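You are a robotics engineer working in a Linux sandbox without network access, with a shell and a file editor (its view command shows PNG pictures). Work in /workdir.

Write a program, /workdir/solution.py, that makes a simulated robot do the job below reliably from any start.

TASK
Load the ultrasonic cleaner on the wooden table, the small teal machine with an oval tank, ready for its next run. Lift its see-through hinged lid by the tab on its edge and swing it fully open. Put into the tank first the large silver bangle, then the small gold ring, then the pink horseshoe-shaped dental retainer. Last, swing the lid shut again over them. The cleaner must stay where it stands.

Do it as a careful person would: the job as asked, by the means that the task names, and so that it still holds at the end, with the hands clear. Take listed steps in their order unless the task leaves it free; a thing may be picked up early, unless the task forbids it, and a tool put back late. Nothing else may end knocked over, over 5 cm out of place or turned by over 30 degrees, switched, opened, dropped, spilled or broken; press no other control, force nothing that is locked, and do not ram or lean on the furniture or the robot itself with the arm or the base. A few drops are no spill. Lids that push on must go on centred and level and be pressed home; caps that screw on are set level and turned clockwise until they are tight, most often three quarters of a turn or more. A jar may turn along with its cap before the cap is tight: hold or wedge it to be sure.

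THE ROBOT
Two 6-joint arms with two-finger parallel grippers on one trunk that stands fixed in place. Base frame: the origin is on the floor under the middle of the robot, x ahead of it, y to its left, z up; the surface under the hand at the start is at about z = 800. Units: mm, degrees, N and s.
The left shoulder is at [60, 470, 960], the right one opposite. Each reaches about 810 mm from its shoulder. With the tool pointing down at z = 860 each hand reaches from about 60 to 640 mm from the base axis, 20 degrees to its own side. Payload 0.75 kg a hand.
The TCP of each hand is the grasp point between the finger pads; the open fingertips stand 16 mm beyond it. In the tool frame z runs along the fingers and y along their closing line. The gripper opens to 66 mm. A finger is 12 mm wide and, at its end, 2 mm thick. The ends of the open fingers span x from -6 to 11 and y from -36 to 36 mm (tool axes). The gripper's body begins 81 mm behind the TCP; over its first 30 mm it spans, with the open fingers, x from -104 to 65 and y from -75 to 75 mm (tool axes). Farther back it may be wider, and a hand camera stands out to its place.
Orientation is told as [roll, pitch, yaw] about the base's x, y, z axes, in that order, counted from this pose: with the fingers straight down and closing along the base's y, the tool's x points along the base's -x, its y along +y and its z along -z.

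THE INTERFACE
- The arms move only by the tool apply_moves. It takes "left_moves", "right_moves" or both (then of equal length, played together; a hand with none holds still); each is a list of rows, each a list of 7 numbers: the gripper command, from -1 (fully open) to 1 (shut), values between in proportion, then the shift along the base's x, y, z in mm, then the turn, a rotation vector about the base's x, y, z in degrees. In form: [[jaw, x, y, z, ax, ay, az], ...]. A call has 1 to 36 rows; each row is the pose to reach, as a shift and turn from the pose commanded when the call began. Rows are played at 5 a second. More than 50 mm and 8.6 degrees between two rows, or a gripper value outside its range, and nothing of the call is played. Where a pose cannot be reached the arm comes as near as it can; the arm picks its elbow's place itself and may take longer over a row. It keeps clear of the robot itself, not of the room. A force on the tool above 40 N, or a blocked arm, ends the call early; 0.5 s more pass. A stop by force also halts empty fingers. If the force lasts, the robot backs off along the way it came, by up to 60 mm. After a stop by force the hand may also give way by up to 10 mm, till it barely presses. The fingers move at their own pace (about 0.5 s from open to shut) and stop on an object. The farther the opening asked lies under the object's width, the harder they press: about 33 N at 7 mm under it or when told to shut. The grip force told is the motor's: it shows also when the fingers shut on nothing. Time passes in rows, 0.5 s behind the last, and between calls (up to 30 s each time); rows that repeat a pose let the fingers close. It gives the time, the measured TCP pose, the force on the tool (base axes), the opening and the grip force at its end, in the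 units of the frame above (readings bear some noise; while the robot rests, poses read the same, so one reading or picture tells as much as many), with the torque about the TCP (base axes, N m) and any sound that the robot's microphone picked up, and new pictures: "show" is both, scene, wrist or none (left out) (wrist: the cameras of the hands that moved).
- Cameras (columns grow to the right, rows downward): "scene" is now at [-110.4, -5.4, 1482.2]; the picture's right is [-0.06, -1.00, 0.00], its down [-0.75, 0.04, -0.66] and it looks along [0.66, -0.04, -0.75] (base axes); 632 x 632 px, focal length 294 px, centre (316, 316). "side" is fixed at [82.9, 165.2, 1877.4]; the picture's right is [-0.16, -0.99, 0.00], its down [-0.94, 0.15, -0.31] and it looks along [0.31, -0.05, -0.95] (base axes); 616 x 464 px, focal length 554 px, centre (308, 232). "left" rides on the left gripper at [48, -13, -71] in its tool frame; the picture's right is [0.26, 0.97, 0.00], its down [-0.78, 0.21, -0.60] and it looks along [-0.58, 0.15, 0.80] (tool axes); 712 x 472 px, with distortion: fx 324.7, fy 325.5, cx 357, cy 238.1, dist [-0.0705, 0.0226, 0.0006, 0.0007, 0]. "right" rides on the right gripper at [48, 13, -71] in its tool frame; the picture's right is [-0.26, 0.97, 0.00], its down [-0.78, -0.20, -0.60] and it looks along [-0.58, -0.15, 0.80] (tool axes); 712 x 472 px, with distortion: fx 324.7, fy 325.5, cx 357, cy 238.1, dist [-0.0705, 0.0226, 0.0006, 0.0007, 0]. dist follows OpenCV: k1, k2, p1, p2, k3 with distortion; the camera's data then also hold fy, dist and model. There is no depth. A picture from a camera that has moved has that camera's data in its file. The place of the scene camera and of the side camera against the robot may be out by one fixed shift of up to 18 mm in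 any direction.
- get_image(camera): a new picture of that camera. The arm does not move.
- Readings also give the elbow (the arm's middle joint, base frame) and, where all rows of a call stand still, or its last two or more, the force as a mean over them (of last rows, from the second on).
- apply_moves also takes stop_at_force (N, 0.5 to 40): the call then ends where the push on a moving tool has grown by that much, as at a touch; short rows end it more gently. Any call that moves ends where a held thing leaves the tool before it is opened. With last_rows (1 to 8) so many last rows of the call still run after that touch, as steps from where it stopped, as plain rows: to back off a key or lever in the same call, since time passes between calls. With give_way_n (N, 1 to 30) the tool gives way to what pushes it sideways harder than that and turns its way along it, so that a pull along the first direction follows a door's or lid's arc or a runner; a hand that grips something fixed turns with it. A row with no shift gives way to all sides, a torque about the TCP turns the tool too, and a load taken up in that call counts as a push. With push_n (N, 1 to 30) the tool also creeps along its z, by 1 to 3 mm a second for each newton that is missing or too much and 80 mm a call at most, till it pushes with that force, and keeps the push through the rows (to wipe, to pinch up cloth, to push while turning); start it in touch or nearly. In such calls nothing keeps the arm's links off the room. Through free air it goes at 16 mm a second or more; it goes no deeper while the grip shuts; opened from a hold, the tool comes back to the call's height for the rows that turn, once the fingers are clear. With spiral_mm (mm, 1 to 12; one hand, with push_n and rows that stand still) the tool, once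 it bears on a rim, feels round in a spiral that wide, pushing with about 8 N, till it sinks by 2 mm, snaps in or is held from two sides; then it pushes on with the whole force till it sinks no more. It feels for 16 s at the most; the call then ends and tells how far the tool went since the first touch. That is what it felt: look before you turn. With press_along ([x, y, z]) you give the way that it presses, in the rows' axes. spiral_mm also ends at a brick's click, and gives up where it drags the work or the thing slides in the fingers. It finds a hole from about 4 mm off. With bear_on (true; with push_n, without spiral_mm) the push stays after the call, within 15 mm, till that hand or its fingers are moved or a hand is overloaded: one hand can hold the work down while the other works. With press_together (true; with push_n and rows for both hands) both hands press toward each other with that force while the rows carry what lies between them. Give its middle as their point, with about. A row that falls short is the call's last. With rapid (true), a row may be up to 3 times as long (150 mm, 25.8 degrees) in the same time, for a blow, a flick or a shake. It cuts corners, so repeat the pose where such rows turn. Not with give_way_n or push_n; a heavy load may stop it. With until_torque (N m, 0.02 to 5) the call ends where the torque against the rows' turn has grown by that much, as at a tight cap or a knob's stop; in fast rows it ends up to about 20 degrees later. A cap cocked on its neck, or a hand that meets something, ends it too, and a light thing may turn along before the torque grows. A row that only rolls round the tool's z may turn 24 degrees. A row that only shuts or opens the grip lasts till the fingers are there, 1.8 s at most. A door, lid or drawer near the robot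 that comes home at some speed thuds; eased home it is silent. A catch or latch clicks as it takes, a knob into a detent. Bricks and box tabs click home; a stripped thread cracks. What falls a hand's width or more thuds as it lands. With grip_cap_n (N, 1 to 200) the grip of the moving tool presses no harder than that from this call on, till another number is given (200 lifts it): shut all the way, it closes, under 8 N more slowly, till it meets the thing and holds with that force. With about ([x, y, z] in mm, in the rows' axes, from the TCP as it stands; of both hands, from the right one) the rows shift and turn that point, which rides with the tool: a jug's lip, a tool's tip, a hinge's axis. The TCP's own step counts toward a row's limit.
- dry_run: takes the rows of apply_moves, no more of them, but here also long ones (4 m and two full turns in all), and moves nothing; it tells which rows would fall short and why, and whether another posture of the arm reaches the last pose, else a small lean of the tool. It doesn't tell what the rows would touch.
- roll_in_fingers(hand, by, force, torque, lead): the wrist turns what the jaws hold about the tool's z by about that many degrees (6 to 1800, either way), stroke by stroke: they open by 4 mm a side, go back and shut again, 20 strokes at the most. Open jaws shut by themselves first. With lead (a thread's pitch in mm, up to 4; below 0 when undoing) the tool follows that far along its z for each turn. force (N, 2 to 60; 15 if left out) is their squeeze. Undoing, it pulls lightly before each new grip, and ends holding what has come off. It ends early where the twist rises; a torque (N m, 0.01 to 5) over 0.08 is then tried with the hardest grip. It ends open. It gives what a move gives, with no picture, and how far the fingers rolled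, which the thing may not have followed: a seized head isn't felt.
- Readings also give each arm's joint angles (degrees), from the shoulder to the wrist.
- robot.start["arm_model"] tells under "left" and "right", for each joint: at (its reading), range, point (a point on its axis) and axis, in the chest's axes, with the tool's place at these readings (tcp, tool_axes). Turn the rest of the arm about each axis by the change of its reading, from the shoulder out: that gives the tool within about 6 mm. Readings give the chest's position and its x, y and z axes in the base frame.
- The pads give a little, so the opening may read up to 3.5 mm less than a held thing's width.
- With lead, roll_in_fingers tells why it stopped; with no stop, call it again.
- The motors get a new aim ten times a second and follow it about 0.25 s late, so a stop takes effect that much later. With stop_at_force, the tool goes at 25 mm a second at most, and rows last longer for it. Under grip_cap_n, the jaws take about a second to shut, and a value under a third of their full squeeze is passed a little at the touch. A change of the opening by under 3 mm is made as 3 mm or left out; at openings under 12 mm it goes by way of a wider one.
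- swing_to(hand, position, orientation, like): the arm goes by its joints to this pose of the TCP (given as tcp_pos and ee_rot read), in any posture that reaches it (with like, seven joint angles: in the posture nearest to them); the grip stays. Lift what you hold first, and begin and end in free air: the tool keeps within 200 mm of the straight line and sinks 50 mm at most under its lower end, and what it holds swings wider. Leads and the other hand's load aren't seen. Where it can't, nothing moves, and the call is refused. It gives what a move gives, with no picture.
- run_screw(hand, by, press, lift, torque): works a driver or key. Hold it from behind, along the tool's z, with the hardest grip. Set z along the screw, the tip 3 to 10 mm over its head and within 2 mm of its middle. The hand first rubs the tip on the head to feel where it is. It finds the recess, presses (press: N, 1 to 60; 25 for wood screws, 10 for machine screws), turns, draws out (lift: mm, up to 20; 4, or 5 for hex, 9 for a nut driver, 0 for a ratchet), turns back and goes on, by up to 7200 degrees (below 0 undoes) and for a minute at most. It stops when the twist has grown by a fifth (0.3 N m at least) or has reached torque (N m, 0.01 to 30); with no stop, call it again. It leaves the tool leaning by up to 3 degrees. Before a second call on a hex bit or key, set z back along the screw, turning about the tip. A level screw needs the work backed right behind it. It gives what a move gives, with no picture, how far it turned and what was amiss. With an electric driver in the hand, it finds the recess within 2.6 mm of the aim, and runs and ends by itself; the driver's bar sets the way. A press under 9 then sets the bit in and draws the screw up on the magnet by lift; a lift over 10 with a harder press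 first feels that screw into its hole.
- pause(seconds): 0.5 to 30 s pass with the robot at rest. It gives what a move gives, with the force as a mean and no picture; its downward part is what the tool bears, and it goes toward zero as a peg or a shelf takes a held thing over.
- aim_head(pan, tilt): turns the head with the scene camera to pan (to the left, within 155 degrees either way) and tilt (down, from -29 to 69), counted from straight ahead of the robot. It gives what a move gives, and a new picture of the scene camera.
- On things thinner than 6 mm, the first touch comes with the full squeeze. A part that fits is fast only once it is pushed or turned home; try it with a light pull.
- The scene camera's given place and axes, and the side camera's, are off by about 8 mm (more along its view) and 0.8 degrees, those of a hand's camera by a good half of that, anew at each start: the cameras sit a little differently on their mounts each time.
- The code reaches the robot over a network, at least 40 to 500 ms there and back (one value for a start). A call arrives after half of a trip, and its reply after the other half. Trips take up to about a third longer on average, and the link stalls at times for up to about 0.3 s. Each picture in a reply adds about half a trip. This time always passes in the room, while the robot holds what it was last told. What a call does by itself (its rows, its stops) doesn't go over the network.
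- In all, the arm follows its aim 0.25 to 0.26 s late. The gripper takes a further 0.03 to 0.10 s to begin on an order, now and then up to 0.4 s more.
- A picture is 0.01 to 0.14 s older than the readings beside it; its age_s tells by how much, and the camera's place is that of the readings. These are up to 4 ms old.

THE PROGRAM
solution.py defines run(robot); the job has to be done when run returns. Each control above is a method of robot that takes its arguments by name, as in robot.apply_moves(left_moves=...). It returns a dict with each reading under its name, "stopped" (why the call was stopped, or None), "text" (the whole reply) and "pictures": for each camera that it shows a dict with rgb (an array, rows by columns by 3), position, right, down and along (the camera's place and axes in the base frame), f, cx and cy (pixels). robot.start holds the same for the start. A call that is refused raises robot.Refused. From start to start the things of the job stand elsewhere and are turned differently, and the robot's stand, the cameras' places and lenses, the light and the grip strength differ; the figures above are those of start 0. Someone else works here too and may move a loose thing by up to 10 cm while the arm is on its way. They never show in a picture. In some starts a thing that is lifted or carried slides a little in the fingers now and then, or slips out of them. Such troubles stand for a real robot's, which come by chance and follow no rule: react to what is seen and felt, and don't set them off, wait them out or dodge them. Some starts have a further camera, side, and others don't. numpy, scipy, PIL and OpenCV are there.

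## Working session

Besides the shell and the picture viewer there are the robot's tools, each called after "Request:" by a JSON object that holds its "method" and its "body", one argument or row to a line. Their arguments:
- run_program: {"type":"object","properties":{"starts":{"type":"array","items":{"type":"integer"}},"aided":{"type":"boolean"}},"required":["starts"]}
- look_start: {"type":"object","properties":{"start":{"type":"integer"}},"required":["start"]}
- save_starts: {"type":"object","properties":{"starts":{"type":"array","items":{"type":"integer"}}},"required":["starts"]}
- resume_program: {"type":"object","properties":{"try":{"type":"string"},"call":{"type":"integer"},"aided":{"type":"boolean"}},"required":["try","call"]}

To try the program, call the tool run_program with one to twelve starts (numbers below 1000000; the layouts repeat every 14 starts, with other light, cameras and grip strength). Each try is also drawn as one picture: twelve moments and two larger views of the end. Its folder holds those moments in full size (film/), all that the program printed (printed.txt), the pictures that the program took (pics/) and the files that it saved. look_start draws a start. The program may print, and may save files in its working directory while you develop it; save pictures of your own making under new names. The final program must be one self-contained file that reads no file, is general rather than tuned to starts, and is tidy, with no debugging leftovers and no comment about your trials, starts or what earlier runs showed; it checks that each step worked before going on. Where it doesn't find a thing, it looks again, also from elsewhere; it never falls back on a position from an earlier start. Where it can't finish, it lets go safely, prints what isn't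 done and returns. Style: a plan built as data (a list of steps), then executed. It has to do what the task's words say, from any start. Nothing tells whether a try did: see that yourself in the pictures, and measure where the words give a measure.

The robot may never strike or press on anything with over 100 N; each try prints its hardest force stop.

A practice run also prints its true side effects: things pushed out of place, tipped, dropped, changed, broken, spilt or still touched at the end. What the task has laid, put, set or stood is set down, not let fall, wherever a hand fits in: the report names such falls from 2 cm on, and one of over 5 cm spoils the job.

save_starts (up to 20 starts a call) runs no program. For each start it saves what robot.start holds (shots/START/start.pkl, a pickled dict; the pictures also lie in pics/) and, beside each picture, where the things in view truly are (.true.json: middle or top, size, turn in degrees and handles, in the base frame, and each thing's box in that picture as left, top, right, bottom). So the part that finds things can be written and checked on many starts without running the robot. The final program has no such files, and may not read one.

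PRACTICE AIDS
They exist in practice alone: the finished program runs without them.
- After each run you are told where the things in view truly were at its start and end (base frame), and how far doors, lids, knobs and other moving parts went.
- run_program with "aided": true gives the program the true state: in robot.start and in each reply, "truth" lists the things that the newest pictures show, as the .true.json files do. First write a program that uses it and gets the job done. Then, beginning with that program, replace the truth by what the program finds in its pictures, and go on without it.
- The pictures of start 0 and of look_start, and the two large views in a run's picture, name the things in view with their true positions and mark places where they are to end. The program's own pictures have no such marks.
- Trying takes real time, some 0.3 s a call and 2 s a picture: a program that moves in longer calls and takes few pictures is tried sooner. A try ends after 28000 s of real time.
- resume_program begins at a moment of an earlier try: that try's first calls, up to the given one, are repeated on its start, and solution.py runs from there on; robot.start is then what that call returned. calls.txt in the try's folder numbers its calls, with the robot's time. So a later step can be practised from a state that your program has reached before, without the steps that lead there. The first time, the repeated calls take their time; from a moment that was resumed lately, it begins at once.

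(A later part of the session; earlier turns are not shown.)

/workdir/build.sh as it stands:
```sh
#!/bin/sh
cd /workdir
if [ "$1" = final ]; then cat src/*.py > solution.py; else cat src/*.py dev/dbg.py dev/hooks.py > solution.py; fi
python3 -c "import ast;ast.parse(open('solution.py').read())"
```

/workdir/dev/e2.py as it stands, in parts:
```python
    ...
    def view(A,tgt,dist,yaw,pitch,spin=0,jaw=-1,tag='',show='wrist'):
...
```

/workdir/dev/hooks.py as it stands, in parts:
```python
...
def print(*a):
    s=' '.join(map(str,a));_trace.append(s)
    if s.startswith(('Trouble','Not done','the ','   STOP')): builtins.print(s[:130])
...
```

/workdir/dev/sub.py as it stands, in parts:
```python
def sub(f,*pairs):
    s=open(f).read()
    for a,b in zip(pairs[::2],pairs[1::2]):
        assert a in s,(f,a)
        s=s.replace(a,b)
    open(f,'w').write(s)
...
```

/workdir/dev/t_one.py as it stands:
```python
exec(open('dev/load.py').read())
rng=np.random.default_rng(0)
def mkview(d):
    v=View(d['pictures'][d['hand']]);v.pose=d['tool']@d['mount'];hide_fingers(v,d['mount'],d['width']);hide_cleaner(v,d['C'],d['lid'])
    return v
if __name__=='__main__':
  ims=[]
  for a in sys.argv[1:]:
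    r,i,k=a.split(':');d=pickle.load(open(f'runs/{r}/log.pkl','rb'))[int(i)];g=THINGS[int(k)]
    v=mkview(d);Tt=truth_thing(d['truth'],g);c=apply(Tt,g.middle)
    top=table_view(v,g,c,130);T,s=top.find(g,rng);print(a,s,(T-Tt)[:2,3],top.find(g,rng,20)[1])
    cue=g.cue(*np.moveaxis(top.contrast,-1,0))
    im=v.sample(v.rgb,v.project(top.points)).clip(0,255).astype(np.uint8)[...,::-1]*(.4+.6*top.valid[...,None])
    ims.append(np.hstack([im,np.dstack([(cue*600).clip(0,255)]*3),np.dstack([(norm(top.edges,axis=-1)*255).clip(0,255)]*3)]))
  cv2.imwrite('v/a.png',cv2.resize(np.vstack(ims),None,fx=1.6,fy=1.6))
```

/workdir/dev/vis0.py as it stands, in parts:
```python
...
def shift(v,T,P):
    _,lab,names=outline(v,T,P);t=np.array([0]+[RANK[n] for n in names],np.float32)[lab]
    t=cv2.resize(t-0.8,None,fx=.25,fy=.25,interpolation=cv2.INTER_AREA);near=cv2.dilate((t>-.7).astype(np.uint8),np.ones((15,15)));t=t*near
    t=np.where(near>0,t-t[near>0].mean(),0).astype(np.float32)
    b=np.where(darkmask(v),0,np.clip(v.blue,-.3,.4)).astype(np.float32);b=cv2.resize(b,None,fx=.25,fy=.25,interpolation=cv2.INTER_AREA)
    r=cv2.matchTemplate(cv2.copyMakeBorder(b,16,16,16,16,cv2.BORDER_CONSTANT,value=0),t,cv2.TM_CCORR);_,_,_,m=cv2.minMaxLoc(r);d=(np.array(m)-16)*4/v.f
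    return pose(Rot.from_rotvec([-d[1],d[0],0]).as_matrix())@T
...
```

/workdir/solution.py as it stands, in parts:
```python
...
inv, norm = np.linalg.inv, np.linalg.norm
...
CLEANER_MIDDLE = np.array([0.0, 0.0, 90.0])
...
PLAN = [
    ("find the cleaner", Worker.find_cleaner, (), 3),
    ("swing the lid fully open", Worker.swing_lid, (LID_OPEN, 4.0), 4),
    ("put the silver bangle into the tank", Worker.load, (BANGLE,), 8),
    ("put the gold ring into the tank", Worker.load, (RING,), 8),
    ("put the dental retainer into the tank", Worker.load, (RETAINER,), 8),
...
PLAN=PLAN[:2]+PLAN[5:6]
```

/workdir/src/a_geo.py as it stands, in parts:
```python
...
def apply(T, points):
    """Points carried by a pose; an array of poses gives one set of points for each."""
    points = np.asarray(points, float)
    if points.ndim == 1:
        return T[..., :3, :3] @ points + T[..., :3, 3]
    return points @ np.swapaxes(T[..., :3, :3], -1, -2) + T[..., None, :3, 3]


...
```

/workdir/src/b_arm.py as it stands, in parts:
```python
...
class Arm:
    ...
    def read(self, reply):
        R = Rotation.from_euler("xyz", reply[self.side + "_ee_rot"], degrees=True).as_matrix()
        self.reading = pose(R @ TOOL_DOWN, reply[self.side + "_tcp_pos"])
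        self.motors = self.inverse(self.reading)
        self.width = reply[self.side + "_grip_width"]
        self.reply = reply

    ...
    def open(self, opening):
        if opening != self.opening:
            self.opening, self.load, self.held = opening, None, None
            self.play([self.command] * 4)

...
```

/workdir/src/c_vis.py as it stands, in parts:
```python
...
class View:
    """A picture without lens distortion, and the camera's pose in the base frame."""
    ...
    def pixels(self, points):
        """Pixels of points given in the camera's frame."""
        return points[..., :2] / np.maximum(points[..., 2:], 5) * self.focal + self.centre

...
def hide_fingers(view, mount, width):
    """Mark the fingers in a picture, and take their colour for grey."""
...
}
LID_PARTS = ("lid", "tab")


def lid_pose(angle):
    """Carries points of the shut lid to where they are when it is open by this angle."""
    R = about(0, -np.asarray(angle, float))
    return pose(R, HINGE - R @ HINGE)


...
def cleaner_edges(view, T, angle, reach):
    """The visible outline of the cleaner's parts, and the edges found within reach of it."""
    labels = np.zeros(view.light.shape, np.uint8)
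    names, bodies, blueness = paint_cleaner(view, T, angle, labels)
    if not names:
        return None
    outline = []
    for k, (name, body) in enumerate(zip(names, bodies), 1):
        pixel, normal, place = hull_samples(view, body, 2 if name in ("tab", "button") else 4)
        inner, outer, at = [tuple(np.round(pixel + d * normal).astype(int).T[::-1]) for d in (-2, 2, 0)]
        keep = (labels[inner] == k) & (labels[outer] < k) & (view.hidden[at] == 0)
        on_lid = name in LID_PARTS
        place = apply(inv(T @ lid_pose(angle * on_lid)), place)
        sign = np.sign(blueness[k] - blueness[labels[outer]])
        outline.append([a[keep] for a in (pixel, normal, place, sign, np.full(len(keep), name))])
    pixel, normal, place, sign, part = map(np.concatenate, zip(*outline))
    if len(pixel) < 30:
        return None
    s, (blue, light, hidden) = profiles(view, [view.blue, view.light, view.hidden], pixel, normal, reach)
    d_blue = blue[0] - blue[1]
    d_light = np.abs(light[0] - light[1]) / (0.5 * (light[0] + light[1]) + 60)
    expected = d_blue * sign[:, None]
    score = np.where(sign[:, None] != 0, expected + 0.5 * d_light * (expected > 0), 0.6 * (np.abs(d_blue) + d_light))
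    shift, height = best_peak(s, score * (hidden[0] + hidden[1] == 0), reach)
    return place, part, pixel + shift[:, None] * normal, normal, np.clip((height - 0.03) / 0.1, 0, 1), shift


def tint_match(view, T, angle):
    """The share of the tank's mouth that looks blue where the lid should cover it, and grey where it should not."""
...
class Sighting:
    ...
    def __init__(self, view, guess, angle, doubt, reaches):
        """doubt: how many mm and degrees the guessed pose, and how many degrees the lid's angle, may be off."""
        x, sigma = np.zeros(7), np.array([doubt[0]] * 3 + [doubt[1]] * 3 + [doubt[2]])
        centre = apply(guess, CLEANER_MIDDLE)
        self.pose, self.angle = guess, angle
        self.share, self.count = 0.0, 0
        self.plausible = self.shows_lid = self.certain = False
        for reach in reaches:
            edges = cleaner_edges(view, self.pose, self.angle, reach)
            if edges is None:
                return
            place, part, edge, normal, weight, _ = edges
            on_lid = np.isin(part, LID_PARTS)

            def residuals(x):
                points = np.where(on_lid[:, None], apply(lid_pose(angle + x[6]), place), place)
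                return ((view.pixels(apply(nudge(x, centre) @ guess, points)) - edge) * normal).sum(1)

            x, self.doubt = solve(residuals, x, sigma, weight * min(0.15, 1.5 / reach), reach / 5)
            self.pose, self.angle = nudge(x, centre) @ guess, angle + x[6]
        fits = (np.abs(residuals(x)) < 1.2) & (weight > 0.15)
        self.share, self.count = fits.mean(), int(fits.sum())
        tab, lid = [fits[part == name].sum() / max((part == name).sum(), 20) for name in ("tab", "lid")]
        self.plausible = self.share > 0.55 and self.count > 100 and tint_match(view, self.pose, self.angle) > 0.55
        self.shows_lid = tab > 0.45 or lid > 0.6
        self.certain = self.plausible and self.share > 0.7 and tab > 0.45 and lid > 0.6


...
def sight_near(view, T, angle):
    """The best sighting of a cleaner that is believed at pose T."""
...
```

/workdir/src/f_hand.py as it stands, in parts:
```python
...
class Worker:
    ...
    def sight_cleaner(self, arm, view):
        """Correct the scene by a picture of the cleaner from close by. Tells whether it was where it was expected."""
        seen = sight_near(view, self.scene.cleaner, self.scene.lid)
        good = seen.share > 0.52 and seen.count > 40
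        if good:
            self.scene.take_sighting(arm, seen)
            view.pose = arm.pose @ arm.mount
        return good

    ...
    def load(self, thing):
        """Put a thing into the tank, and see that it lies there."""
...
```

```bash
cd /workdir && cat dev/dbg.py dev/hooks.py dev/ovl.py dev/load.py dev/sub.py; cat runs/048_start34/trace.txt | cut -c1-220
```

```text
import pickle
np.set_printoptions(precision=1,suppress=True,linewidth=200)
LOG=[]
def truth_pose(things):
    t={x['name']:x for x in things};l=t['ultrasonic cleaner lid']
    a=np.array(l['axis'],float);c=t['ultrasonic cleaner']
    return pose(about(2,c['yaw']),[*c['centre'][:2],800])
def overlay(view,T,angle,name):
    im=np.ascontiguousarray(cv2.resize(view.rgb.clip(0,255).astype(np.uint8)[...,::-1],None,fx=2,fy=2,interpolation=cv2.INTER_CUBIC))
    e=cleaner_edges(view,T,angle,3)
    if e is not None:
        place,part,edge,normal,w,shift=e
        for p,n,s,ww in zip(edge,normal,shift,w):
            cv2.circle(im,tuple(np.round((p-n*s)*2+.5).astype(int).tolist()),1,(0,255,0) if ww>.15 and abs(s)<1.2 else (0,0,255),-1)
    cv2.imwrite(name,im)
def dump(): pickle.dump(LOG,open('log.pkl','wb'))
def truth_thing(things,thing):
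    t={x['name']:x for x in things}.get(thing.name)
    if t is None: return None
    T=pose(about(2,t['yaw']),[*t['centre'][:2],TABLE])
    return T@pose(p=[0,-15,0]) if thing is RETAINER else T
def note(w,arm):
    r=arm.reply
    LOG.append(dict(pictures={arm.side:r['pictures'][arm.side]},truth=r.get('truth'),hand=arm.side,mount=arm.mount,tool=arm.pose,C=w.scene.cleaner,lid=w.scene.lid,width=arm.width,time=r['time_s'],tag=TAG[0],loaded={t.name:T for t,T in w.scene.loaded.items()},lying={t.name:T for t,T in w.scene.lying.items()},held=None if arm.load is None else (arm.load.name,arm.held),motors=arm.motors))
TAG=['']
def dump(): pickle.dump(LOG,open('log.pkl','wb'));pickle.dump(LAG,open('lag.pkl','wb'))
def true_lid(arm):
    t={x['name']:x for x in arm.reply.get('truth') or []};c=t.get('ultrasonic cleaner',{})
    return t.get('ultrasonic cleaner lid',{}).get('now'),c.get('centre'),c.get('yaw'),c.get('tilt')


# ---- development hooks
import builtins
_trace=[]
def print(*a):
    s=' '.join(map(str,a));_trace.append(s)
    if s.startswith(('Trouble','Not done','the ','   STOP')): builtins.print(s[:130])
def _hook(owner,name,after=None,before=None):
    g=globals()
    f=getattr(owner,name) if owner else g[name]
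    def w(*a,**k):
        if before: before(*a,**k)
        r=f(*a,**k)
        if after: after(r,*a,**k)
        return r
    if owner: setattr(owner,name,w)
    else: g[name]=w
W=[None];_path=[None]
_hook(Arm,'follow',before=lambda a,p,**k:_path.__setitem__(0,np.vstack([a.joints,p])))
def now(): return max(a.reply['time_s'] for a in W[0].arms)
_hook(Worker,'__init__',lambda r,w,robot:W.__setitem__(0,w))
def _read(r,arm,reply):
    if reply.get('sound'): print('   sound',reply['sound'],reply['time_s'])
    if reply.get('stopped') or 'out of reach' in reply.get('text',''): print('   STOP',reply.get('stopped'),reply['text'][:700].replace('\n',' '));print('   path',_path[0],'\n   now',arm.joints)
_hook(Arm,'read',_read)
def _pic(view,w,arm):
    import sys
    TAG[0]=sys._getframe(2).f_code.co_name
    if TAG[0]=='look': TAG[0]=sys._getframe(3).f_code.co_name
    note(w,arm)
_hook(Worker,'picture',_pic)
_hook(None,'fit_mount',lambda r,v,wd,told:print('  mount %.2f'%r[1],r[0][:3,3]-told[:3,3]))
def _seen(tag):
    def f(s,view,T,angle):
        d=inv(inv(view.pose)@T)@s.pose if T.ndim==2 else view.pose@s.pose
        a=[a for a in W[0].arms if a.side==LOG[-1]['hand']][0]
        print('  #%d %s %s share %.2f n %d clear %d%d%d lid %.1f'%(len(LOG)-1,tag,a.side,s.share,s.count,s.plausible,s.shows_lid,s.certain,s.angle),apply(d,CLEANER_MIDDLE)-CLEANER_MIDDLE,turn_vector(d[:3,:3]),true_lid(a) if a.reply.get('truth') else '')
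    return f
_hook(None,'sight_near',_seen('near'));_hook(None,'search_cleaner',_seen('search'))
_hook(None,'sight_anyhow',lambda s,*a:None if s.certain else _seen('ANYHOW')(s,*a))
def _found(r,top,thing,*a):
    T,s=r;tr=truth_thing(LOG[-1]['truth'],thing) if LOG and LOG[-1]['truth'] else None
    print('  #%d find %s reach %d score %.2f at'%(len(LOG)-1,thing.name,top.reach,s),T[:3,3],'yaw %.0f'%heading(T[:3,0]),'' if tr is None else ('err',(T-tr)[:2,3]))
_hook(TopView,'find',_found)
_hook(None,'plan_stroke',lambda s,sc,*a:print('t=%.0f stroke'%now(),s.arm.side,'%.0f->%.0f'%(s.start,s.end),np.r_[s.first,s.pitch(s.end),s.flip,s.roll],'cost %.0f'%Stroke(s.arm,s.start,s.end,[s.first,s.rate,s.flip,s.roll]).cost(sc)[0]))
_hook(None,'plan_pick',lambda r,sc,th,*a:print('t=%.0f pick'%now(),th.name,r[0].side,'tilt %.0f'%np.degrees(np.arccos(-r[1][2,2])),'cost %.0f + %.0f'%(pick_cost(sc,r[0],th,(sc.lying[th]@r[1])[None])[0],set_cost(sc,r[0],th,inv(r[1]),r[2][:,None])[0]),'dark',len(sc.dark_spots)))
_hook(None,'plan_set',lambda T,sc,arm,*a:print('t=%.0f set'%now(),apply(T@arm.held,arm.load.middle),'width',arm.width))
_hook(Arm,'grip',lambda r,a,f:print('  grip',r,a.reply[a.side+'_wrist_force'],a.reply[a.side+'_gripper_force']))
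_hook(Arm,'reach',lambda r,a,T,step,within,*k:print('   reach left %.1f'%r,a.miss(T)) if r>within else None)
_hs=[]
_hook(Arm,'follow',lambda r,a,*x,**k:_hs.append(np.r_[apply(a.pose,FINGERTIP),a.reply[a.side+'_wrist_force']]) if k.get('learn') is False else None)
def _td(r,w,a,T):
    print('  touched %.1f'%r,a.miss(T)@a.pose[:3,:3],'heights',np.array(_hs)[:,2]-apply(T,FINGERTIP)[2],'fz',np.array(_hs)[:,5],'f',_hs[-1][3:]);_hs.clear()
_hook(Worker,'touch_down',_td)
_hook(Worker,'carry_tab',lambda r,w,s:print('  carried to %.1f width %.1f'%(w.scene.lid,s.arm.width),'pinch',s.pinch,'miss',s.arm.miss(w.scene.cleaner@s.poses(w.scene.lid)[0])))
_hook(Worker,'inspect',lambda r,w,*a,**k:print('  inspected: lid %.1f +- %.1f'%(w.scene.lid,w.scene.doubt[6,6]**.5),w.scene.cleaner[:3,3],'%.1f'%heading(w.scene.cleaner[:3,0])))
_hook(Arm,'open',before=lambda a,o:print('  release width',a.width) if a.load else None)
_run=run
def run(robot):
    try: _run(robot);print('t=%.0f'%now())
    finally: pickle.dump(LOG,open('log.pkl','wb'));open('trace.txt','w').write('\n'.join(_trace)+'\n')
_hook(Worker,'pinch_tab',lambda r,w,s:print('  pinched',s.arm.miss(w.scene.cleaner@s.poses(w.scene.lid)[0])))
_hook(Worker,'lower',lambda r,w,a,T:print('  lowered',a.miss(T)))
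_carry=[None]
_hook(Worker,'carry_tab',lambda r,w,s:_carry.__setitem__(0,None),lambda w,s:_carry.__setitem__(0,s))
def _step(r,arm,path,**k):
    s=_carry[0]
    if s is None: return
    sc=W[0].scene;C=sc.cleaner
    p=apply(inv(C)@arm.pose,PAD_POINT)-HINGE;g=apply(inv(C)@arm.forward(path[-1]),PAD_POINT)-HINGE
    f=C[:3,:3].T@arm.reply[arm.side+'_wrist_force']
    print('    step el %.1f (goal %.1f) radial %.1f x %.1f'%(np.degrees(np.arctan2(p[2],-p[1])),np.degrees(np.arctan2(g[2],-g[1])),norm(p[1:])-norm(g[1:]),p[0]-g[0]),'f',f,true_lid(arm) if arm.reply.get('truth') else '')
_hook(Arm,'follow',_step)
__name__='x'
exec(open('dev/t_one.py').read())
# ovl out.png run:idx[:lid] ... draws the fitted outline
ims=[]
for a in sys.argv[2:]:
    r,i,*k=a.split(':');d=pickle.load(open(f'runs/{r}/log.pkl','rb'))[int(i)]
    v=View(d['pictures'][d['hand']]);v.pose=d['tool']@d['mount'];hide_fingers(v,d['mount'],d['width'])
    s=sight_near(v,d['C'],float(k[0]) if k else d['lid']);im=big(v,1)
    e=cleaner_edges(v,s.pose,s.angle,3)
    if e is not None:
        place,part,edge,normal,w,shift=e
        for p,n,sh,ww in zip(edge,normal,shift,w): cv2.circle(im,tuple(np.round(p-n*sh).astype(int).tolist()),1,(0,255,0) if ww>.15 and abs(sh)<1.2 else (0,0,255),-1)
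    cv2.putText(im,a+' %.2f lid %.0f'%(s.share,s.angle),(5,18),0,.6,(0,0,255),2);ims.append(im)
while len(ims)%2: ims.append(0*ims[0])
cv2.imwrite(sys.argv[1],np.vstack([np.hstack(ims[k:k+2]) for k in range(0,len(ims),2)]))
import glob,json,time,sys
for f in sorted(glob.glob('src/*.py'))+['dev/dbg.py']:exec(open(f).read())
def big(view,k=2,gamma=1):
    return np.ascontiguousarray(cv2.resize((255*(view.rgb.clip(0,255)/255)**gamma).astype(np.uint8)[...,::-1],None,fx=k,fy=k,interpolation=cv2.INTER_CUBIC))
def dots(im,px,k=2,c=(0,255,0),r=1):
    for p in px: cv2.circle(im,tuple(np.round(np.clip(p,-1e4,1e4)*k+(k-1)/2).astype(int).tolist()),r,c,-1)
def sub(f,*pairs):
    s=open(f).read()
    for a,b in zip(pairs[::2],pairs[1::2]):
        assert a in s,(f,a)
        s=s.replace(a,b)
    open(f,'w').write(s)
def between(f,a,b,new):
    s=open(f).read();i=s.index(a);j=s.index(b,i) if b else len(s)
    open(f,'w').write(s[:i]+new+s[j:])
  mount 0.98 [ 3.1 -6.8 -6.5]
  #0 search left share 0.73 n 250 clear 010 lid -0.1 [500.   55.1 796.3] [ 2.8 -2.6 -3.9] (-0.0, [497.0, 51.0, 856.0], -1.0, 1)
  #1 near left share 0.83 n 319 clear 111 lid 0.3 [-1.3 -0.8  1.9] [-0.6  1.2  0.1] (-0.0, [497.0, 51.0, 856.0], -1.0, 1)
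  #2 near left share 0.83 n 293 clear 111 lid -0.1 [-1.5  2.2  0.1] [0.6 1.  0.8] (-0.0, [497.0, 51.0, 856.0], -1.0, 1)
  inspected: lid 0.0 +- 0.0 [501.8  48.5 800.1] -2.8
  #2 find silver bangle reach 340 score 0.75 at [ 530.8 -201.1  800. ] yaw 0 ('err', array([-0.2, -7.1]))
  #2 find gold ring reach 340 score 0.58 at [442.4 -82.  800. ] yaw 0 ('err', array([ 0.4, -9. ]))
  #2 find dental retainer reach 340 score 0.37 at [557.1 179.6 800. ] yaw -49 ('err', array([ -3.9, -16.3]))
Done: find the cleaner
t=58 stroke right 0->35 [45.6 45.6 -1.  -0.1] cost 12
  mount 1.00 [ 0.6 -1.7  2.3]
  #3 near right share 0.79 n 304 clear 110 lid 0.2 [-6.8  2.5  1.2] [0.2 2.2 2.6] (-0.0, [497.0, 51.0, 856.0], -1.0, 1)
  #3 ANYHOW right share 0.79 n 304 clear 110 lid 0.2 [-6.8  2.5  1.2] [0.2 2.2 2.6] (-0.0, [497.0, 51.0, 856.0], -1.0, 1)
  #4 near right share 0.91 n 372 clear 111 lid 0.8 [-2.9  0.2 -2.3] [0.  0.2 0.7] (-0.0, [497.0, 51.0, 856.0], -1.0, 1)
  inspected: lid 0.0 +- 0.0 [502.8  48.8 800.3] -1.4
  #5 near right share 0.78 n 378 clear 111 lid -0.7 [ 0.7 -0.9  2.8] [0.2 0.2 0.1] (-0.0, [497.0, 51.0, 856.0], -1.0, 1)
  #6 near right share 0.72 n 376 clear 110 lid 0.6 [ 0.2  0.  -0.9] [ 1.  -0.2  0.2] (-0.0, [497.0, 51.0, 856.0], -1.0, 1)
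  grip 31.5 [3.0, 3.6, 0.9] 19.3
  pinched [-0.1  2.1  0.2]
    step el 6.4 (goal 9.3) radial 1.4 x 0.0 f [  1.6   0.6 -12.1] (6.6, [497.0, 50.0, 857.0], -2.0, 1)
    step el 16.0 (goal 18.1) radial -0.8 x -0.3 f [ -0.1  -0.2 -10.7] (16.0, [497.0, 50.0, 856.0], -2.0, 1)
    step el 26.3 (goal 26.8) radial -0.1 x 0.3 f [-20.4 -16.3  -5.9] (26.7, [497.0, 50.0, 857.0], -2.0, 1)
    step el 35.0 (goal 35.6) radial 0.6 x -0.0 f [-22.3 -17.6  -5.8] (35.6, [497.0, 50.0, 857.0], -1.0, 1)
    step el 37.2 (goal 35.6) radial 0.2 x 0.2 f [-23.1 -19.2  -7.9] (37.8, [497.0, 50.0, 857.0], -1.0, 1)
  carried to 36.7 width 31.7 pinch [  0.1 -55.6 114.3] miss [-0.2  0.2 -0.1]
  #7 near right share 0.72 n 271 clear 110 lid 33.4 [1.7 1.5 0.8] [-1.2  0.1  0. ] (37.8, [497.0, 51.0, 856.0], -1.0, 1)
  #7 ANYHOW right share 0.72 n 271 clear 110 lid 33.4 [1.7 1.5 0.8] [-1.2  0.1  0. ] (37.8, [497.0, 51.0, 856.0], -1.0, 1)
  #8 near right share 0.73 n 314 clear 110 lid 35.3 [ 1.  -0.1 -2. ] [-0.9 -0.2  0. ] (37.8, [497.0, 51.0, 856.0], -1.0, 1)
  #8 ANYHOW right share 0.73 n 314 clear 110 lid 35.3 [ 1.  -0.1 -2. ] [-0.9 -0.2  0. ] (37.8, [497.0, 51.0, 856.0], -1.0, 1)
  inspected: lid 34.8 +- 0.3 [502.6  50.  800.1] -1.3
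t=149 stroke left 35->100 [-44.3 -54.8   0.2  -0. ] cost 14
  #9 near left share 0.89 n 302 clear 111 lid 36.9 [-1.2  0.5  1.6] [-0.7  0.3 -0.8] (37.8, [497.0, 51.0, 856.0], -1.0, 1)
  #10 near left share 0.84 n 302 clear 111 lid 36.8 [-0.1 -0.2  0.2] [-0.2  0.2 -0.5] (37.8, [497.0, 51.0, 856.0], -1.0, 1)
  grip 31.4 [-8.3, 5.8, 0.3] 19.7
  pinched [ 0.6 -0.3  1.8]
    step el 43.3 (goal 44.8) radial -1.0 x 0.8 f [ 24.9 -17.8   1.3] (46.0, [497.0, 51.0, 856.0], -1.0, 1)
    step el 53.4 (goal 54.0) radial -2.1 x 0.7 f [ 25.7 -15.9   0.4] (55.8, [497.0, 51.0, 856.0], -1.0, 1)
    step el 63.2 (goal 63.2) radial -1.9 x 0.6 f [ 24.  -14.2  -1.2] (65.5, [497.0, 51.0, 856.0], -1.0, 1)
    step el 72.7 (goal 72.4) radial -0.1 x 0.6 f [ 23.7 -12.7   0. ] (75.1, [497.0, 51.0, 856.0], -1.0, 1)
    step el 82.0 (goal 81.7) radial 2.0 x -0.1 f [ 24.5 -10.3   2.1] (84.4, [497.0, 51.0, 856.0], -1.0, 1)
    step el 90.7 (goal 90.9) radial 3.0 x 0.3 f [ 22.1 -10.5  -0.4] (92.9, [497.0, 51.0, 856.0], -1.0, 1)
    step el 99.6 (goal 100.1) radial 2.9 x -1.4 f [ 20.6 -10.6  -1.2] (100.0, [497.0, 52.0, 858.0], -1.0, 1)
    step el 100.7 (goal 101.1) radial 2.7 x -0.4 f [17.5 -8.7  0.7] (100.0, [498.0, 53.0, 858.0], -1.0, 2)
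  carried to 100.0 width 31.5 pinch [ -0.6 -53.2 113.2] miss [ 0.2 -0.5  5.4]
  #11 near left share 0.60 n 235 clear 110 lid 100.7 [ 4.2  1.1 -0.7] [ 0.4 -0.1  0.5] (100.0, [498.0, 52.0, 856.0], -1.0, 1)
  #11 ANYHOW left share 0.60 n 235 clear 110 lid 100.7 [ 4.2  1.1 -0.7] [ 0.4 -0.1  0.5] (100.0, [498.0, 52.0, 856.0], -1.0, 1)
  #12 near left share 0.77 n 306 clear 111 lid 101.0 [ 0.3 -0.4 -0.2] [ 0.2 -0.1  0.2] (100.0, [498.0, 52.0, 856.0], -1.0, 1)
  inspected: lid 100.0 +- 0.4 [505.3  50.9 798.6] -1.4
Done: swing the lid fully open
t=206 stroke left 100->35 [-54.7 -43.6   0.5  -0.1] cost 14
  #13 near left share 0.51 n 191 clear 010 lid 100.5 [-2.9 -1.2 -1.7] [0.5 0.1 0.3] (100.0, [498.0, 52.0, 856.0], -1.0, 1)
  #14 near left share 0.60 n 243 clear 110 lid 100.8 [ 0.4 -0.2 -1. ] [ 0.3 -0.9 -0. ] (100.0, [498.0, 52.0, 856.0], -1.0, 1)
  #14 ANYHOW left share 0.60 n 243 clear 110 lid 100.8 [ 0.4 -0.2 -1. ] [ 0.3 -0.9 -0. ] (100.0, [498.0, 52.0, 856.0], -1.0, 1)
  #15 near left share 0.73 n 288 clear 110 lid 100.7 [-1.1 -0.3  0.3] [0.1 0.1 0.4] (100.0, [498.0, 52.0, 856.0], -1.0, 1)
  #15 ANYHOW left share 0.73 n 288 clear 110 lid 100.7 [-1.1 -0.3  0.3] [0.1 0.1 0.4] (100.0, [498.0, 52.0, 856.0], -1.0, 1)
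  inspected: lid 100.0 +- 0.3 [505.4  51.  798.7] -1.3
Trouble: the cleaner did not look as expected
  #16 near left share 0.49 n 194 clear 000 lid 101.9 [ 1.6 -0.3 -0.5] [ 0.5 -0.9  0.2] (100.0, [498.0, 52.0, 856.0], -1.0, 1)
  #16 search left share 0.52 n 209 clear 000 lid 100.4 [504.9  49.5 796.3] [ 0.1 -3.9 -1.1] (100.0, [498.0, 52.0, 856.0], -1.0, 1)
  #16 ANYHOW left share 0.52 n 209 clear 000 lid 100.4 [ 1.4 -0.7 -2.4] [-0.4 -2.6  0.2] (100.0, [498.0, 52.0, 856.0], -1.0, 1)
  #17 near left share 0.74 n 296 clear 110 lid 100.7 [-0.  -0.   0.3] [ 0.3 -0.1  0.2] (100.0, [498.0, 52.0, 856.0], -1.0, 1)
  #17 ANYHOW left share 0.74 n 296 clear 110 lid 100.7 [-0.  -0.   0.3] [ 0.3 -0.1  0.2] (100.0, [498.0, 52.0, 856.0], -1.0, 1)
  #18 near left share 0.57 n 205 clear 110 lid 100.5 [ 0.1 -2.1  0.2] [-0.2 -0.6 -0.6] (100.0, [498.0, 52.0, 856.0], -1.0, 1)
  #18 ANYHOW left share 0.57 n 205 clear 110 lid 100.5 [ 0.1 -2.1  0.2] [-0.2 -0.6 -0.6] (100.0, [498.0, 52.0, 856.0], -1.0, 1)
  inspected: lid 100.0 +- 0.2 [505.5  51.4 798.9] -1.4
t=257 stroke left 100->35 [-58.1 -42.8   0.3  -0. ] cost 15
  #19 near left share 0.47 n 169 clear 010 lid 100.4 [-2.  -0.4 -1.5] [0.3 0.3 0.3] (100.0, [498.0, 52.0, 856.0], -1.0, 1)
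  #20 near left share 0.65 n 257 clear 100 lid 101.5 [ 0.2  1.2 -1.5] [0.3 0.2 0.3] (100.0, [498.0, 52.0, 856.0], -1.0, 1)
  #20 ANYHOW left share 0.65 n 257 clear 100 lid 101.5 [ 0.2  1.2 -1.5] [0.3 0.2 0.3] (100.0, [498.0, 52.0, 856.0], -1.0, 1)
  #21 near left share 0.74 n 297 clear 111 lid 101.0 [0.2 0.4 0.4] [ 0.3  0.  -0. ] (100.0, [498.0, 52.0, 856.0], -1.0, 1)
  inspected: lid 100.0 +- 0.2 [504.8  51.4 798.8] -1.4
Trouble: the cleaner did not look as expected
  #22 near left share 0.64 n 247 clear 110 lid 100.8 [ 0.4 -1.6 -1.1] [-0.3 -0.  -0.6] (100.0, [498.0, 52.0, 856.0], -1.0, 1)
  #22 ANYHOW left share 0.64 n 247 clear 110 lid 100.8 [ 0.4 -1.6 -1.1] [-0.3 -0.  -0.6] (100.0, [498.0, 52.0, 856.0], -1.0, 1)
  #23 near left share 0.74 n 292 clear 110 lid 100.8 [-0.4  0.6 -1.1] [0.4 0.2 0.3] (100.0, [498.0, 52.0, 856.0], -1.0, 1)
  #23 ANYHOW left share 0.74 n 292 clear 110 lid 100.8 [-0.4  0.6 -1.1] [0.4 0.2 0.3] (100.0, [498.0, 52.0, 856.0], -1.0, 1)
  inspected: lid 100.0 +- 0.2 [504.8  51.4 798.9] -1.4
t=306 stroke left 100->35 [-59.9 -43.5   0.   -0. ] cost 15
  #24 near left share 0.52 n 183 clear 010 lid 99.5 [-2.  -1.8 -0.7] [-0.3  0.  -0. ] (100.0, [498.0, 52.0, 856.0], -1.0, 1)
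  #25 near left share 0.54 n 220 clear 000 lid 101.7 [ 1.4 -1.4 -1. ] [ 0.2 -1.3  0.1] (100.0, [498.0, 52.0, 856.0], -1.0, 1)
  #25 search left share 0.57 n 232 clear 110 lid 101.8 [504.6  49.  797.6] [ 0.8 -3.1 -1.3] (100.0, [498.0, 52.0, 856.0], -1.0, 1)
  #25 ANYHOW left share 0.57 n 232 clear 110 lid 101.8 [ 1.7 -1.6 -1.3] [ 0.3 -1.9  0. ] (100.0, [498.0, 52.0, 856.0], -1.0, 1)
  #26 near left share 0.66 n 253 clear 110 lid 100.9 [-1.6 -0.7 -1.5] [0.3 0.4 0. ] (100.0, [498.0, 52.0, 856.0], -1.0, 1)
  #26 ANYHOW left share 0.66 n 253 clear 110 lid 100.9 [-1.6 -0.7 -1.5] [0.3 0.4 0. ] (100.0, [498.0, 52.0, 856.0], -1.0, 1)
  inspected: lid 100.0 +- 0.2 [504.9  51.7 799. ] -1.4
Trouble: the cleaner did not look as expected
  #27 near left share 0.57 n 212 clear 100 lid 101.6 [ 0.5 -0.6 -1.6] [-0.   0.4  0.3] (100.0, [498.0, 52.0, 856.0], -1.0, 1)
  #27 ANYHOW left share 0.57 n 212 clear 100 lid 101.6 [ 0.5 -0.6 -1.6] [-0.   0.4  0.3] (100.0, [498.0, 52.0, 856.0], -1.0, 1)
  #28 near left share 0.74 n 296 clear 110 lid 100.9 [0.2 0.6 0.4] [ 0.4 -0.   0. ] (100.0, [498.0, 52.0, 856.0], -1.0, 1)
  #28 ANYHOW left share 0.74 n 296 clear 110 lid 100.9 [0.2 0.6 0.4] [ 0.4 -0.   0. ] (100.0, [498.0, 52.0, 856.0], -1.0, 1)
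  inspected: lid 100.0 +- 0.2 [504.8  51.6 799.1] -1.4
t=354 stroke left 100->35 [-55.3 -43.2   0.9  -0.1] cost 14
  #29 near left share 0.51 n 188 clear 010 lid 100.5 [-2.3 -2.   0.6] [ 0.2 -0.1 -0.2] (100.0, [498.0, 52.0, 856.0], -1.0, 1)
  #30 near left share 0.60 n 213 clear 100 lid 101.8 [-0.3 -0.7 -0.8] [0.2 0.1 0.3] (100.0, [498.0, 52.0, 856.0], -1.0, 1)
  #30 ANYHOW left share 0.60 n 213 clear 100 lid 101.8 [-0.3 -0.7 -0.8] [0.2 0.1 0.3] (100.0, [498.0, 52.0, 856.0], -1.0, 1)
  #31 near left share 0.75 n 293 clear 111 lid 101.2 [0.6 0.8 0.3] [ 0.4  0.  -0. ] (100.0, [498.0, 52.0, 856.0], -1.0, 1)
  inspected: lid 100.0 +- 0.2 [504.7  51.5 799.1] -1.3
Trouble: the cleaner did not look as expected
Not done: swing the lid shut
t=391
```

```bash
cd /workdir && cat dev/t_one.py | head -30; OMP_NUM_THREADS=1 python3 dev/ovl.py v/o.png 048_start34:13 048_start34:16 048_start34:19 048_start34:24
```

```text
exec(open('dev/load.py').read())
rng=np.random.default_rng(0)
def mkview(d):
    v=View(d['pictures'][d['hand']]);v.pose=d['tool']@d['mount'];hide_fingers(v,d['mount'],d['width']);hide_cleaner(v,d['C'],d['lid'])
    return v
if __name__=='__main__':
  ims=[]
  for a in sys.argv[1:]:
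    r,i,k=a.split(':');d=pickle.load(open(f'runs/{r}/log.pkl','rb'))[int(i)];g=THINGS[int(k)]
    v=mkview(d);Tt=truth_thing(d['truth'],g);c=apply(Tt,g.middle)
    top=table_view(v,g,c,130);T,s=top.find(g,rng);print(a,s,(T-Tt)[:2,3],top.find(g,rng,20)[1])
    cue=g.cue(*np.moveaxis(top.contrast,-1,0))
    im=v.sample(v.rgb,v.project(top.points)).clip(0,255).astype(np.uint8)[...,::-1]*(.4+.6*top.valid[...,None])
    ims.append(np.hstack([im,np.dstack([(cue*600).clip(0,255)]*3),np.dstack([(norm(top.edges,axis=-1)*255).clip(0,255)]*3)]))
  cv2.imwrite('v/a.png',cv2.resize(np.vstack(ims),None,fx=1.6,fy=1.6))
```

View /workdir/v/o.png

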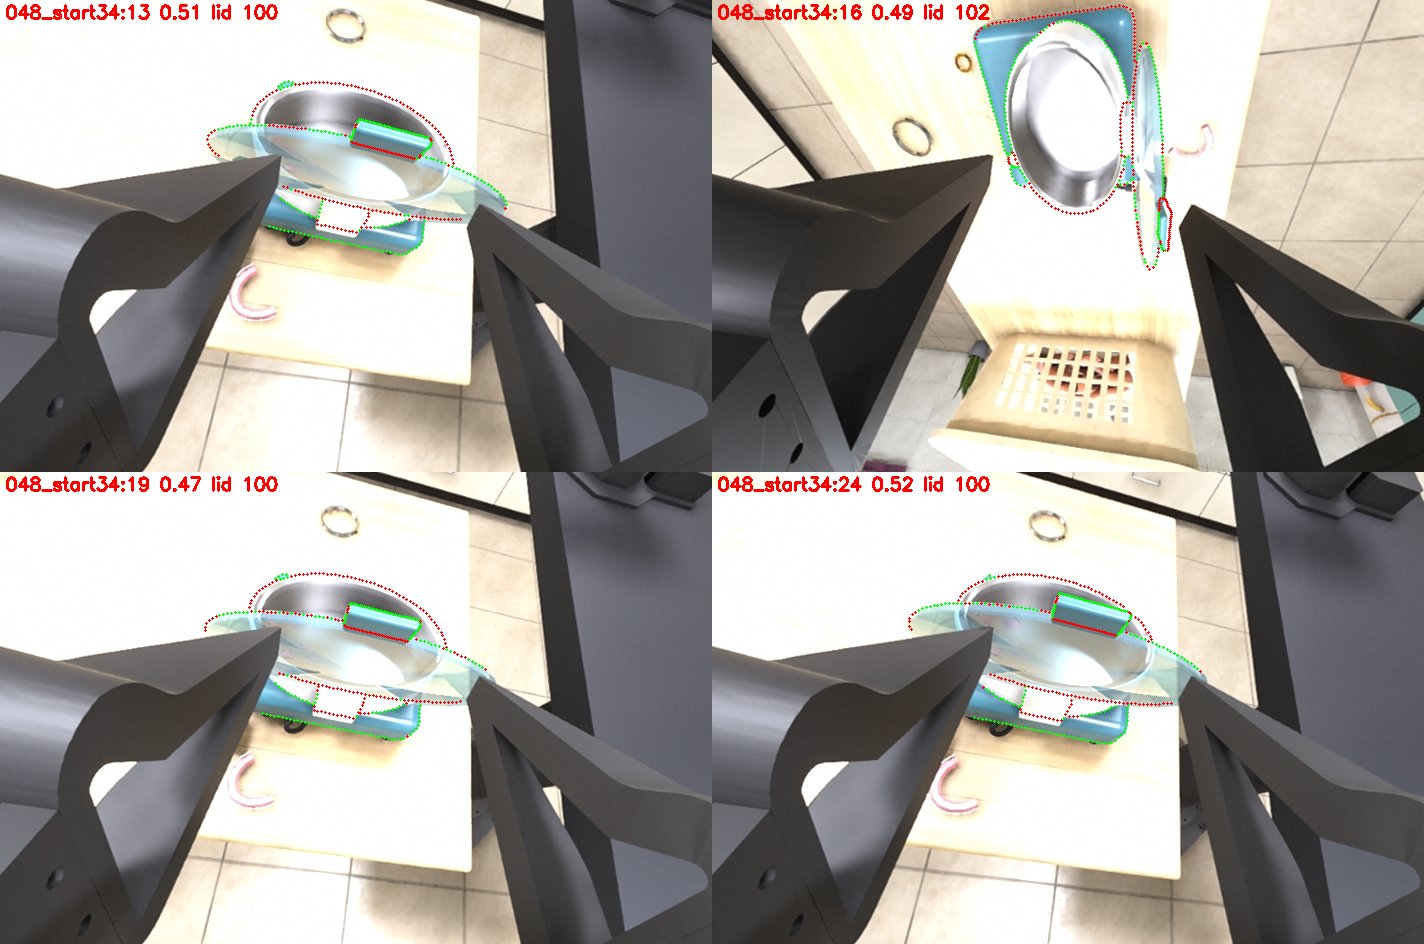

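```bash
cd /workdir && cat > /tmp/ed.py <<'EOF'
exec(open('dev/sub.py').read())
sub('src/c_vis.py',
'''    return place, part, pixel + shift[:, None] * normal, normal, np.clip((height - 0.03) / 0.1, 0, 1), shift
''',
'''    in_glare = (light[1][:, len(s) // 2 + 2] > 235) & np.isin(part, PALE_PARTS)
    return place, part, pixel + shift[:, None] * normal, normal, np.clip((height - 0.03) / 0.1, 0, 1), in_glare
''',
'''LID_PARTS = ("lid", "tab")
''','''LID_PARTS, PALE_PARTS = ("lid", "tab"), ("button", "hinge", "tank")
''',
'''            place, part, edge, normal, weight, _ = edges
''','''            place, part, edge, normal, weight, in_glare = edges
''',
'''        self.share, self.count = fits.mean(), int(fits.sum())
''','''        self.share, self.count = fits.sum() / max((fits | ~in_glare).sum(), 1), int(fits.sum())
''')
sub('dev/ovl.py','''        for p,n,sh,ww in zip(edge,normal,shift,w): cv2.circle(im,tuple(np.round(p-n*sh).astype(int).tolist()),1,(0,255,0) if ww>.15 and abs(sh)<1.2 else (0,0,255),-1)''',
'''        pl=np.where(np.isin(part,LID_PARTS)[:,None],apply(lid_pose(s.angle),place),place);px=v.pixels(apply(s.pose,pl))
        for p,q,n,g,ww in zip(edge,px,normal,shift,w): cv2.circle(im,tuple(np.round(q).astype(int).tolist()),1,(0,255,0) if ww>.15 and abs((p-q)@n)<1.2 else (255,0,0) if g else (0,0,255),-1)''')
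EOF
python3 /tmp/ed.py; cat > /tmp/t.py <<'EOF'
exec(open('dev/load.py').read())
L=pickle.load(open('runs/048_start34/log.pkl','rb'))
for i,d in enumerate(L):
    if i<1: continue
    v=View(d['pictures'][d['hand']]);v.pose=d['tool']@d['mount'];hide_fingers(v,d['mount'],d['width'])
    s=sight_near(v,d['C'],d['lid'])
    print(i,d['tag'],'%.2f'%s.share,s.count,s.plausible,s.shows_lid,s.certain,'%.1f'%s.angle,'%.2f'%tint_match(v,s.pose,s.angle))
EOF
OMP_NUM_THREADS=1 python3 /tmp/t.py
```

```text
1 inspect 0.84 319 True True True 0.3 0.88
2 inspect 0.85 293 True True True -0.1 0.80
3 inspect 0.79 304 True True False 0.2 0.99
4 inspect 0.91 372 True True True 0.8 0.97
5 take_aim 0.80 378 True True True -0.7 0.98
6 take_aim 0.72 376 True True False 0.6 0.93
7 inspect 0.77 271 True True False 33.4 1.00
8 inspect 0.75 314 True True False 35.3 1.00
9 take_aim 0.95 302 True True True 36.9 0.99
10 take_aim 0.90 302 True True True 36.8 0.99
11 inspect 0.69 235 True True False 100.7 1.00
12 inspect 0.84 306 True True True 101.0 1.00
13 take_aim 0.63 191 False True False 100.5 0.50
14 inspect 0.66 243 True True False 100.8 1.00
15 inspect 0.80 288 True True False 100.7 1.00
16 inspect 0.55 194 True False False 101.9 1.00
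17 inspect 0.82 296 True True False 100.7 1.00
18 inspect 0.64 205 True True False 100.5 1.00
19 take_aim 0.59 169 False True False 100.4 0.46
20 inspect 0.71 257 True False False 101.5 1.00
21 inspect 0.84 297 True True True 101.0 1.00
22 inspect 0.72 247 True True False 100.8 1.00
23 inspect 0.81 292 True True False 100.8 1.00
24 take_aim 0.63 183 False True False 99.5 0.35
25 inspect 0.61 220 True False False 101.7 1.00
26 inspect 0.71 253 True True False 100.9 1.00
27 inspect 0.67 212 True False False 101.6 1.00
28 inspect 0.81 296 True True False 100.9 1.00
29 take_aim 0.64 188 False True False 100.5 0.52
30 inspect 0.70 213 True False False 101.8 1.00
31 inspect 0.83 293 True True True 101.2 1.00
```

```bash
cd /workdir && cat > /tmp/ed.py <<'EOF'
exec(open('dev/sub.py').read())
sub('src/f_hand.py',
'''        good = seen.share > 0.52 and seen.count > 40
''','''        off = norm(apply(view.pose @ seen.pose, CLEANER_MIDDLE) - apply(self.scene.cleaner, CLEANER_MIDDLE))
        good = seen.count > 40 and seen.share > (0.42 if off < 6 and seen.count > 100 else 0.52)
''')
EOF
python3 /tmp/ed.py; ./build.sh; tail -5 solution.py | cut -c1-150; grep -c "^PLAN" solution.py
```

```text
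    sc=W[0].scene;C=sc.cleaner
    p=apply(inv(C)@arm.pose,PAD_POINT)-HINGE;g=apply(inv(C)@arm.forward(path[-1]),PAD_POINT)-HINGE
    f=C[:3,:3].T@arm.reply[arm.side+'_wrist_force']
    print('    step el %.1f (goal %.1f) radial %.1f x %.1f'%(np.degrees(np.arctan2(p[2],-p[1])),np.degrees(np.arctan2(g[2],-g[1])),norm(p[1:])-norm(g[
_hook(Arm,'follow',_step)
1
```

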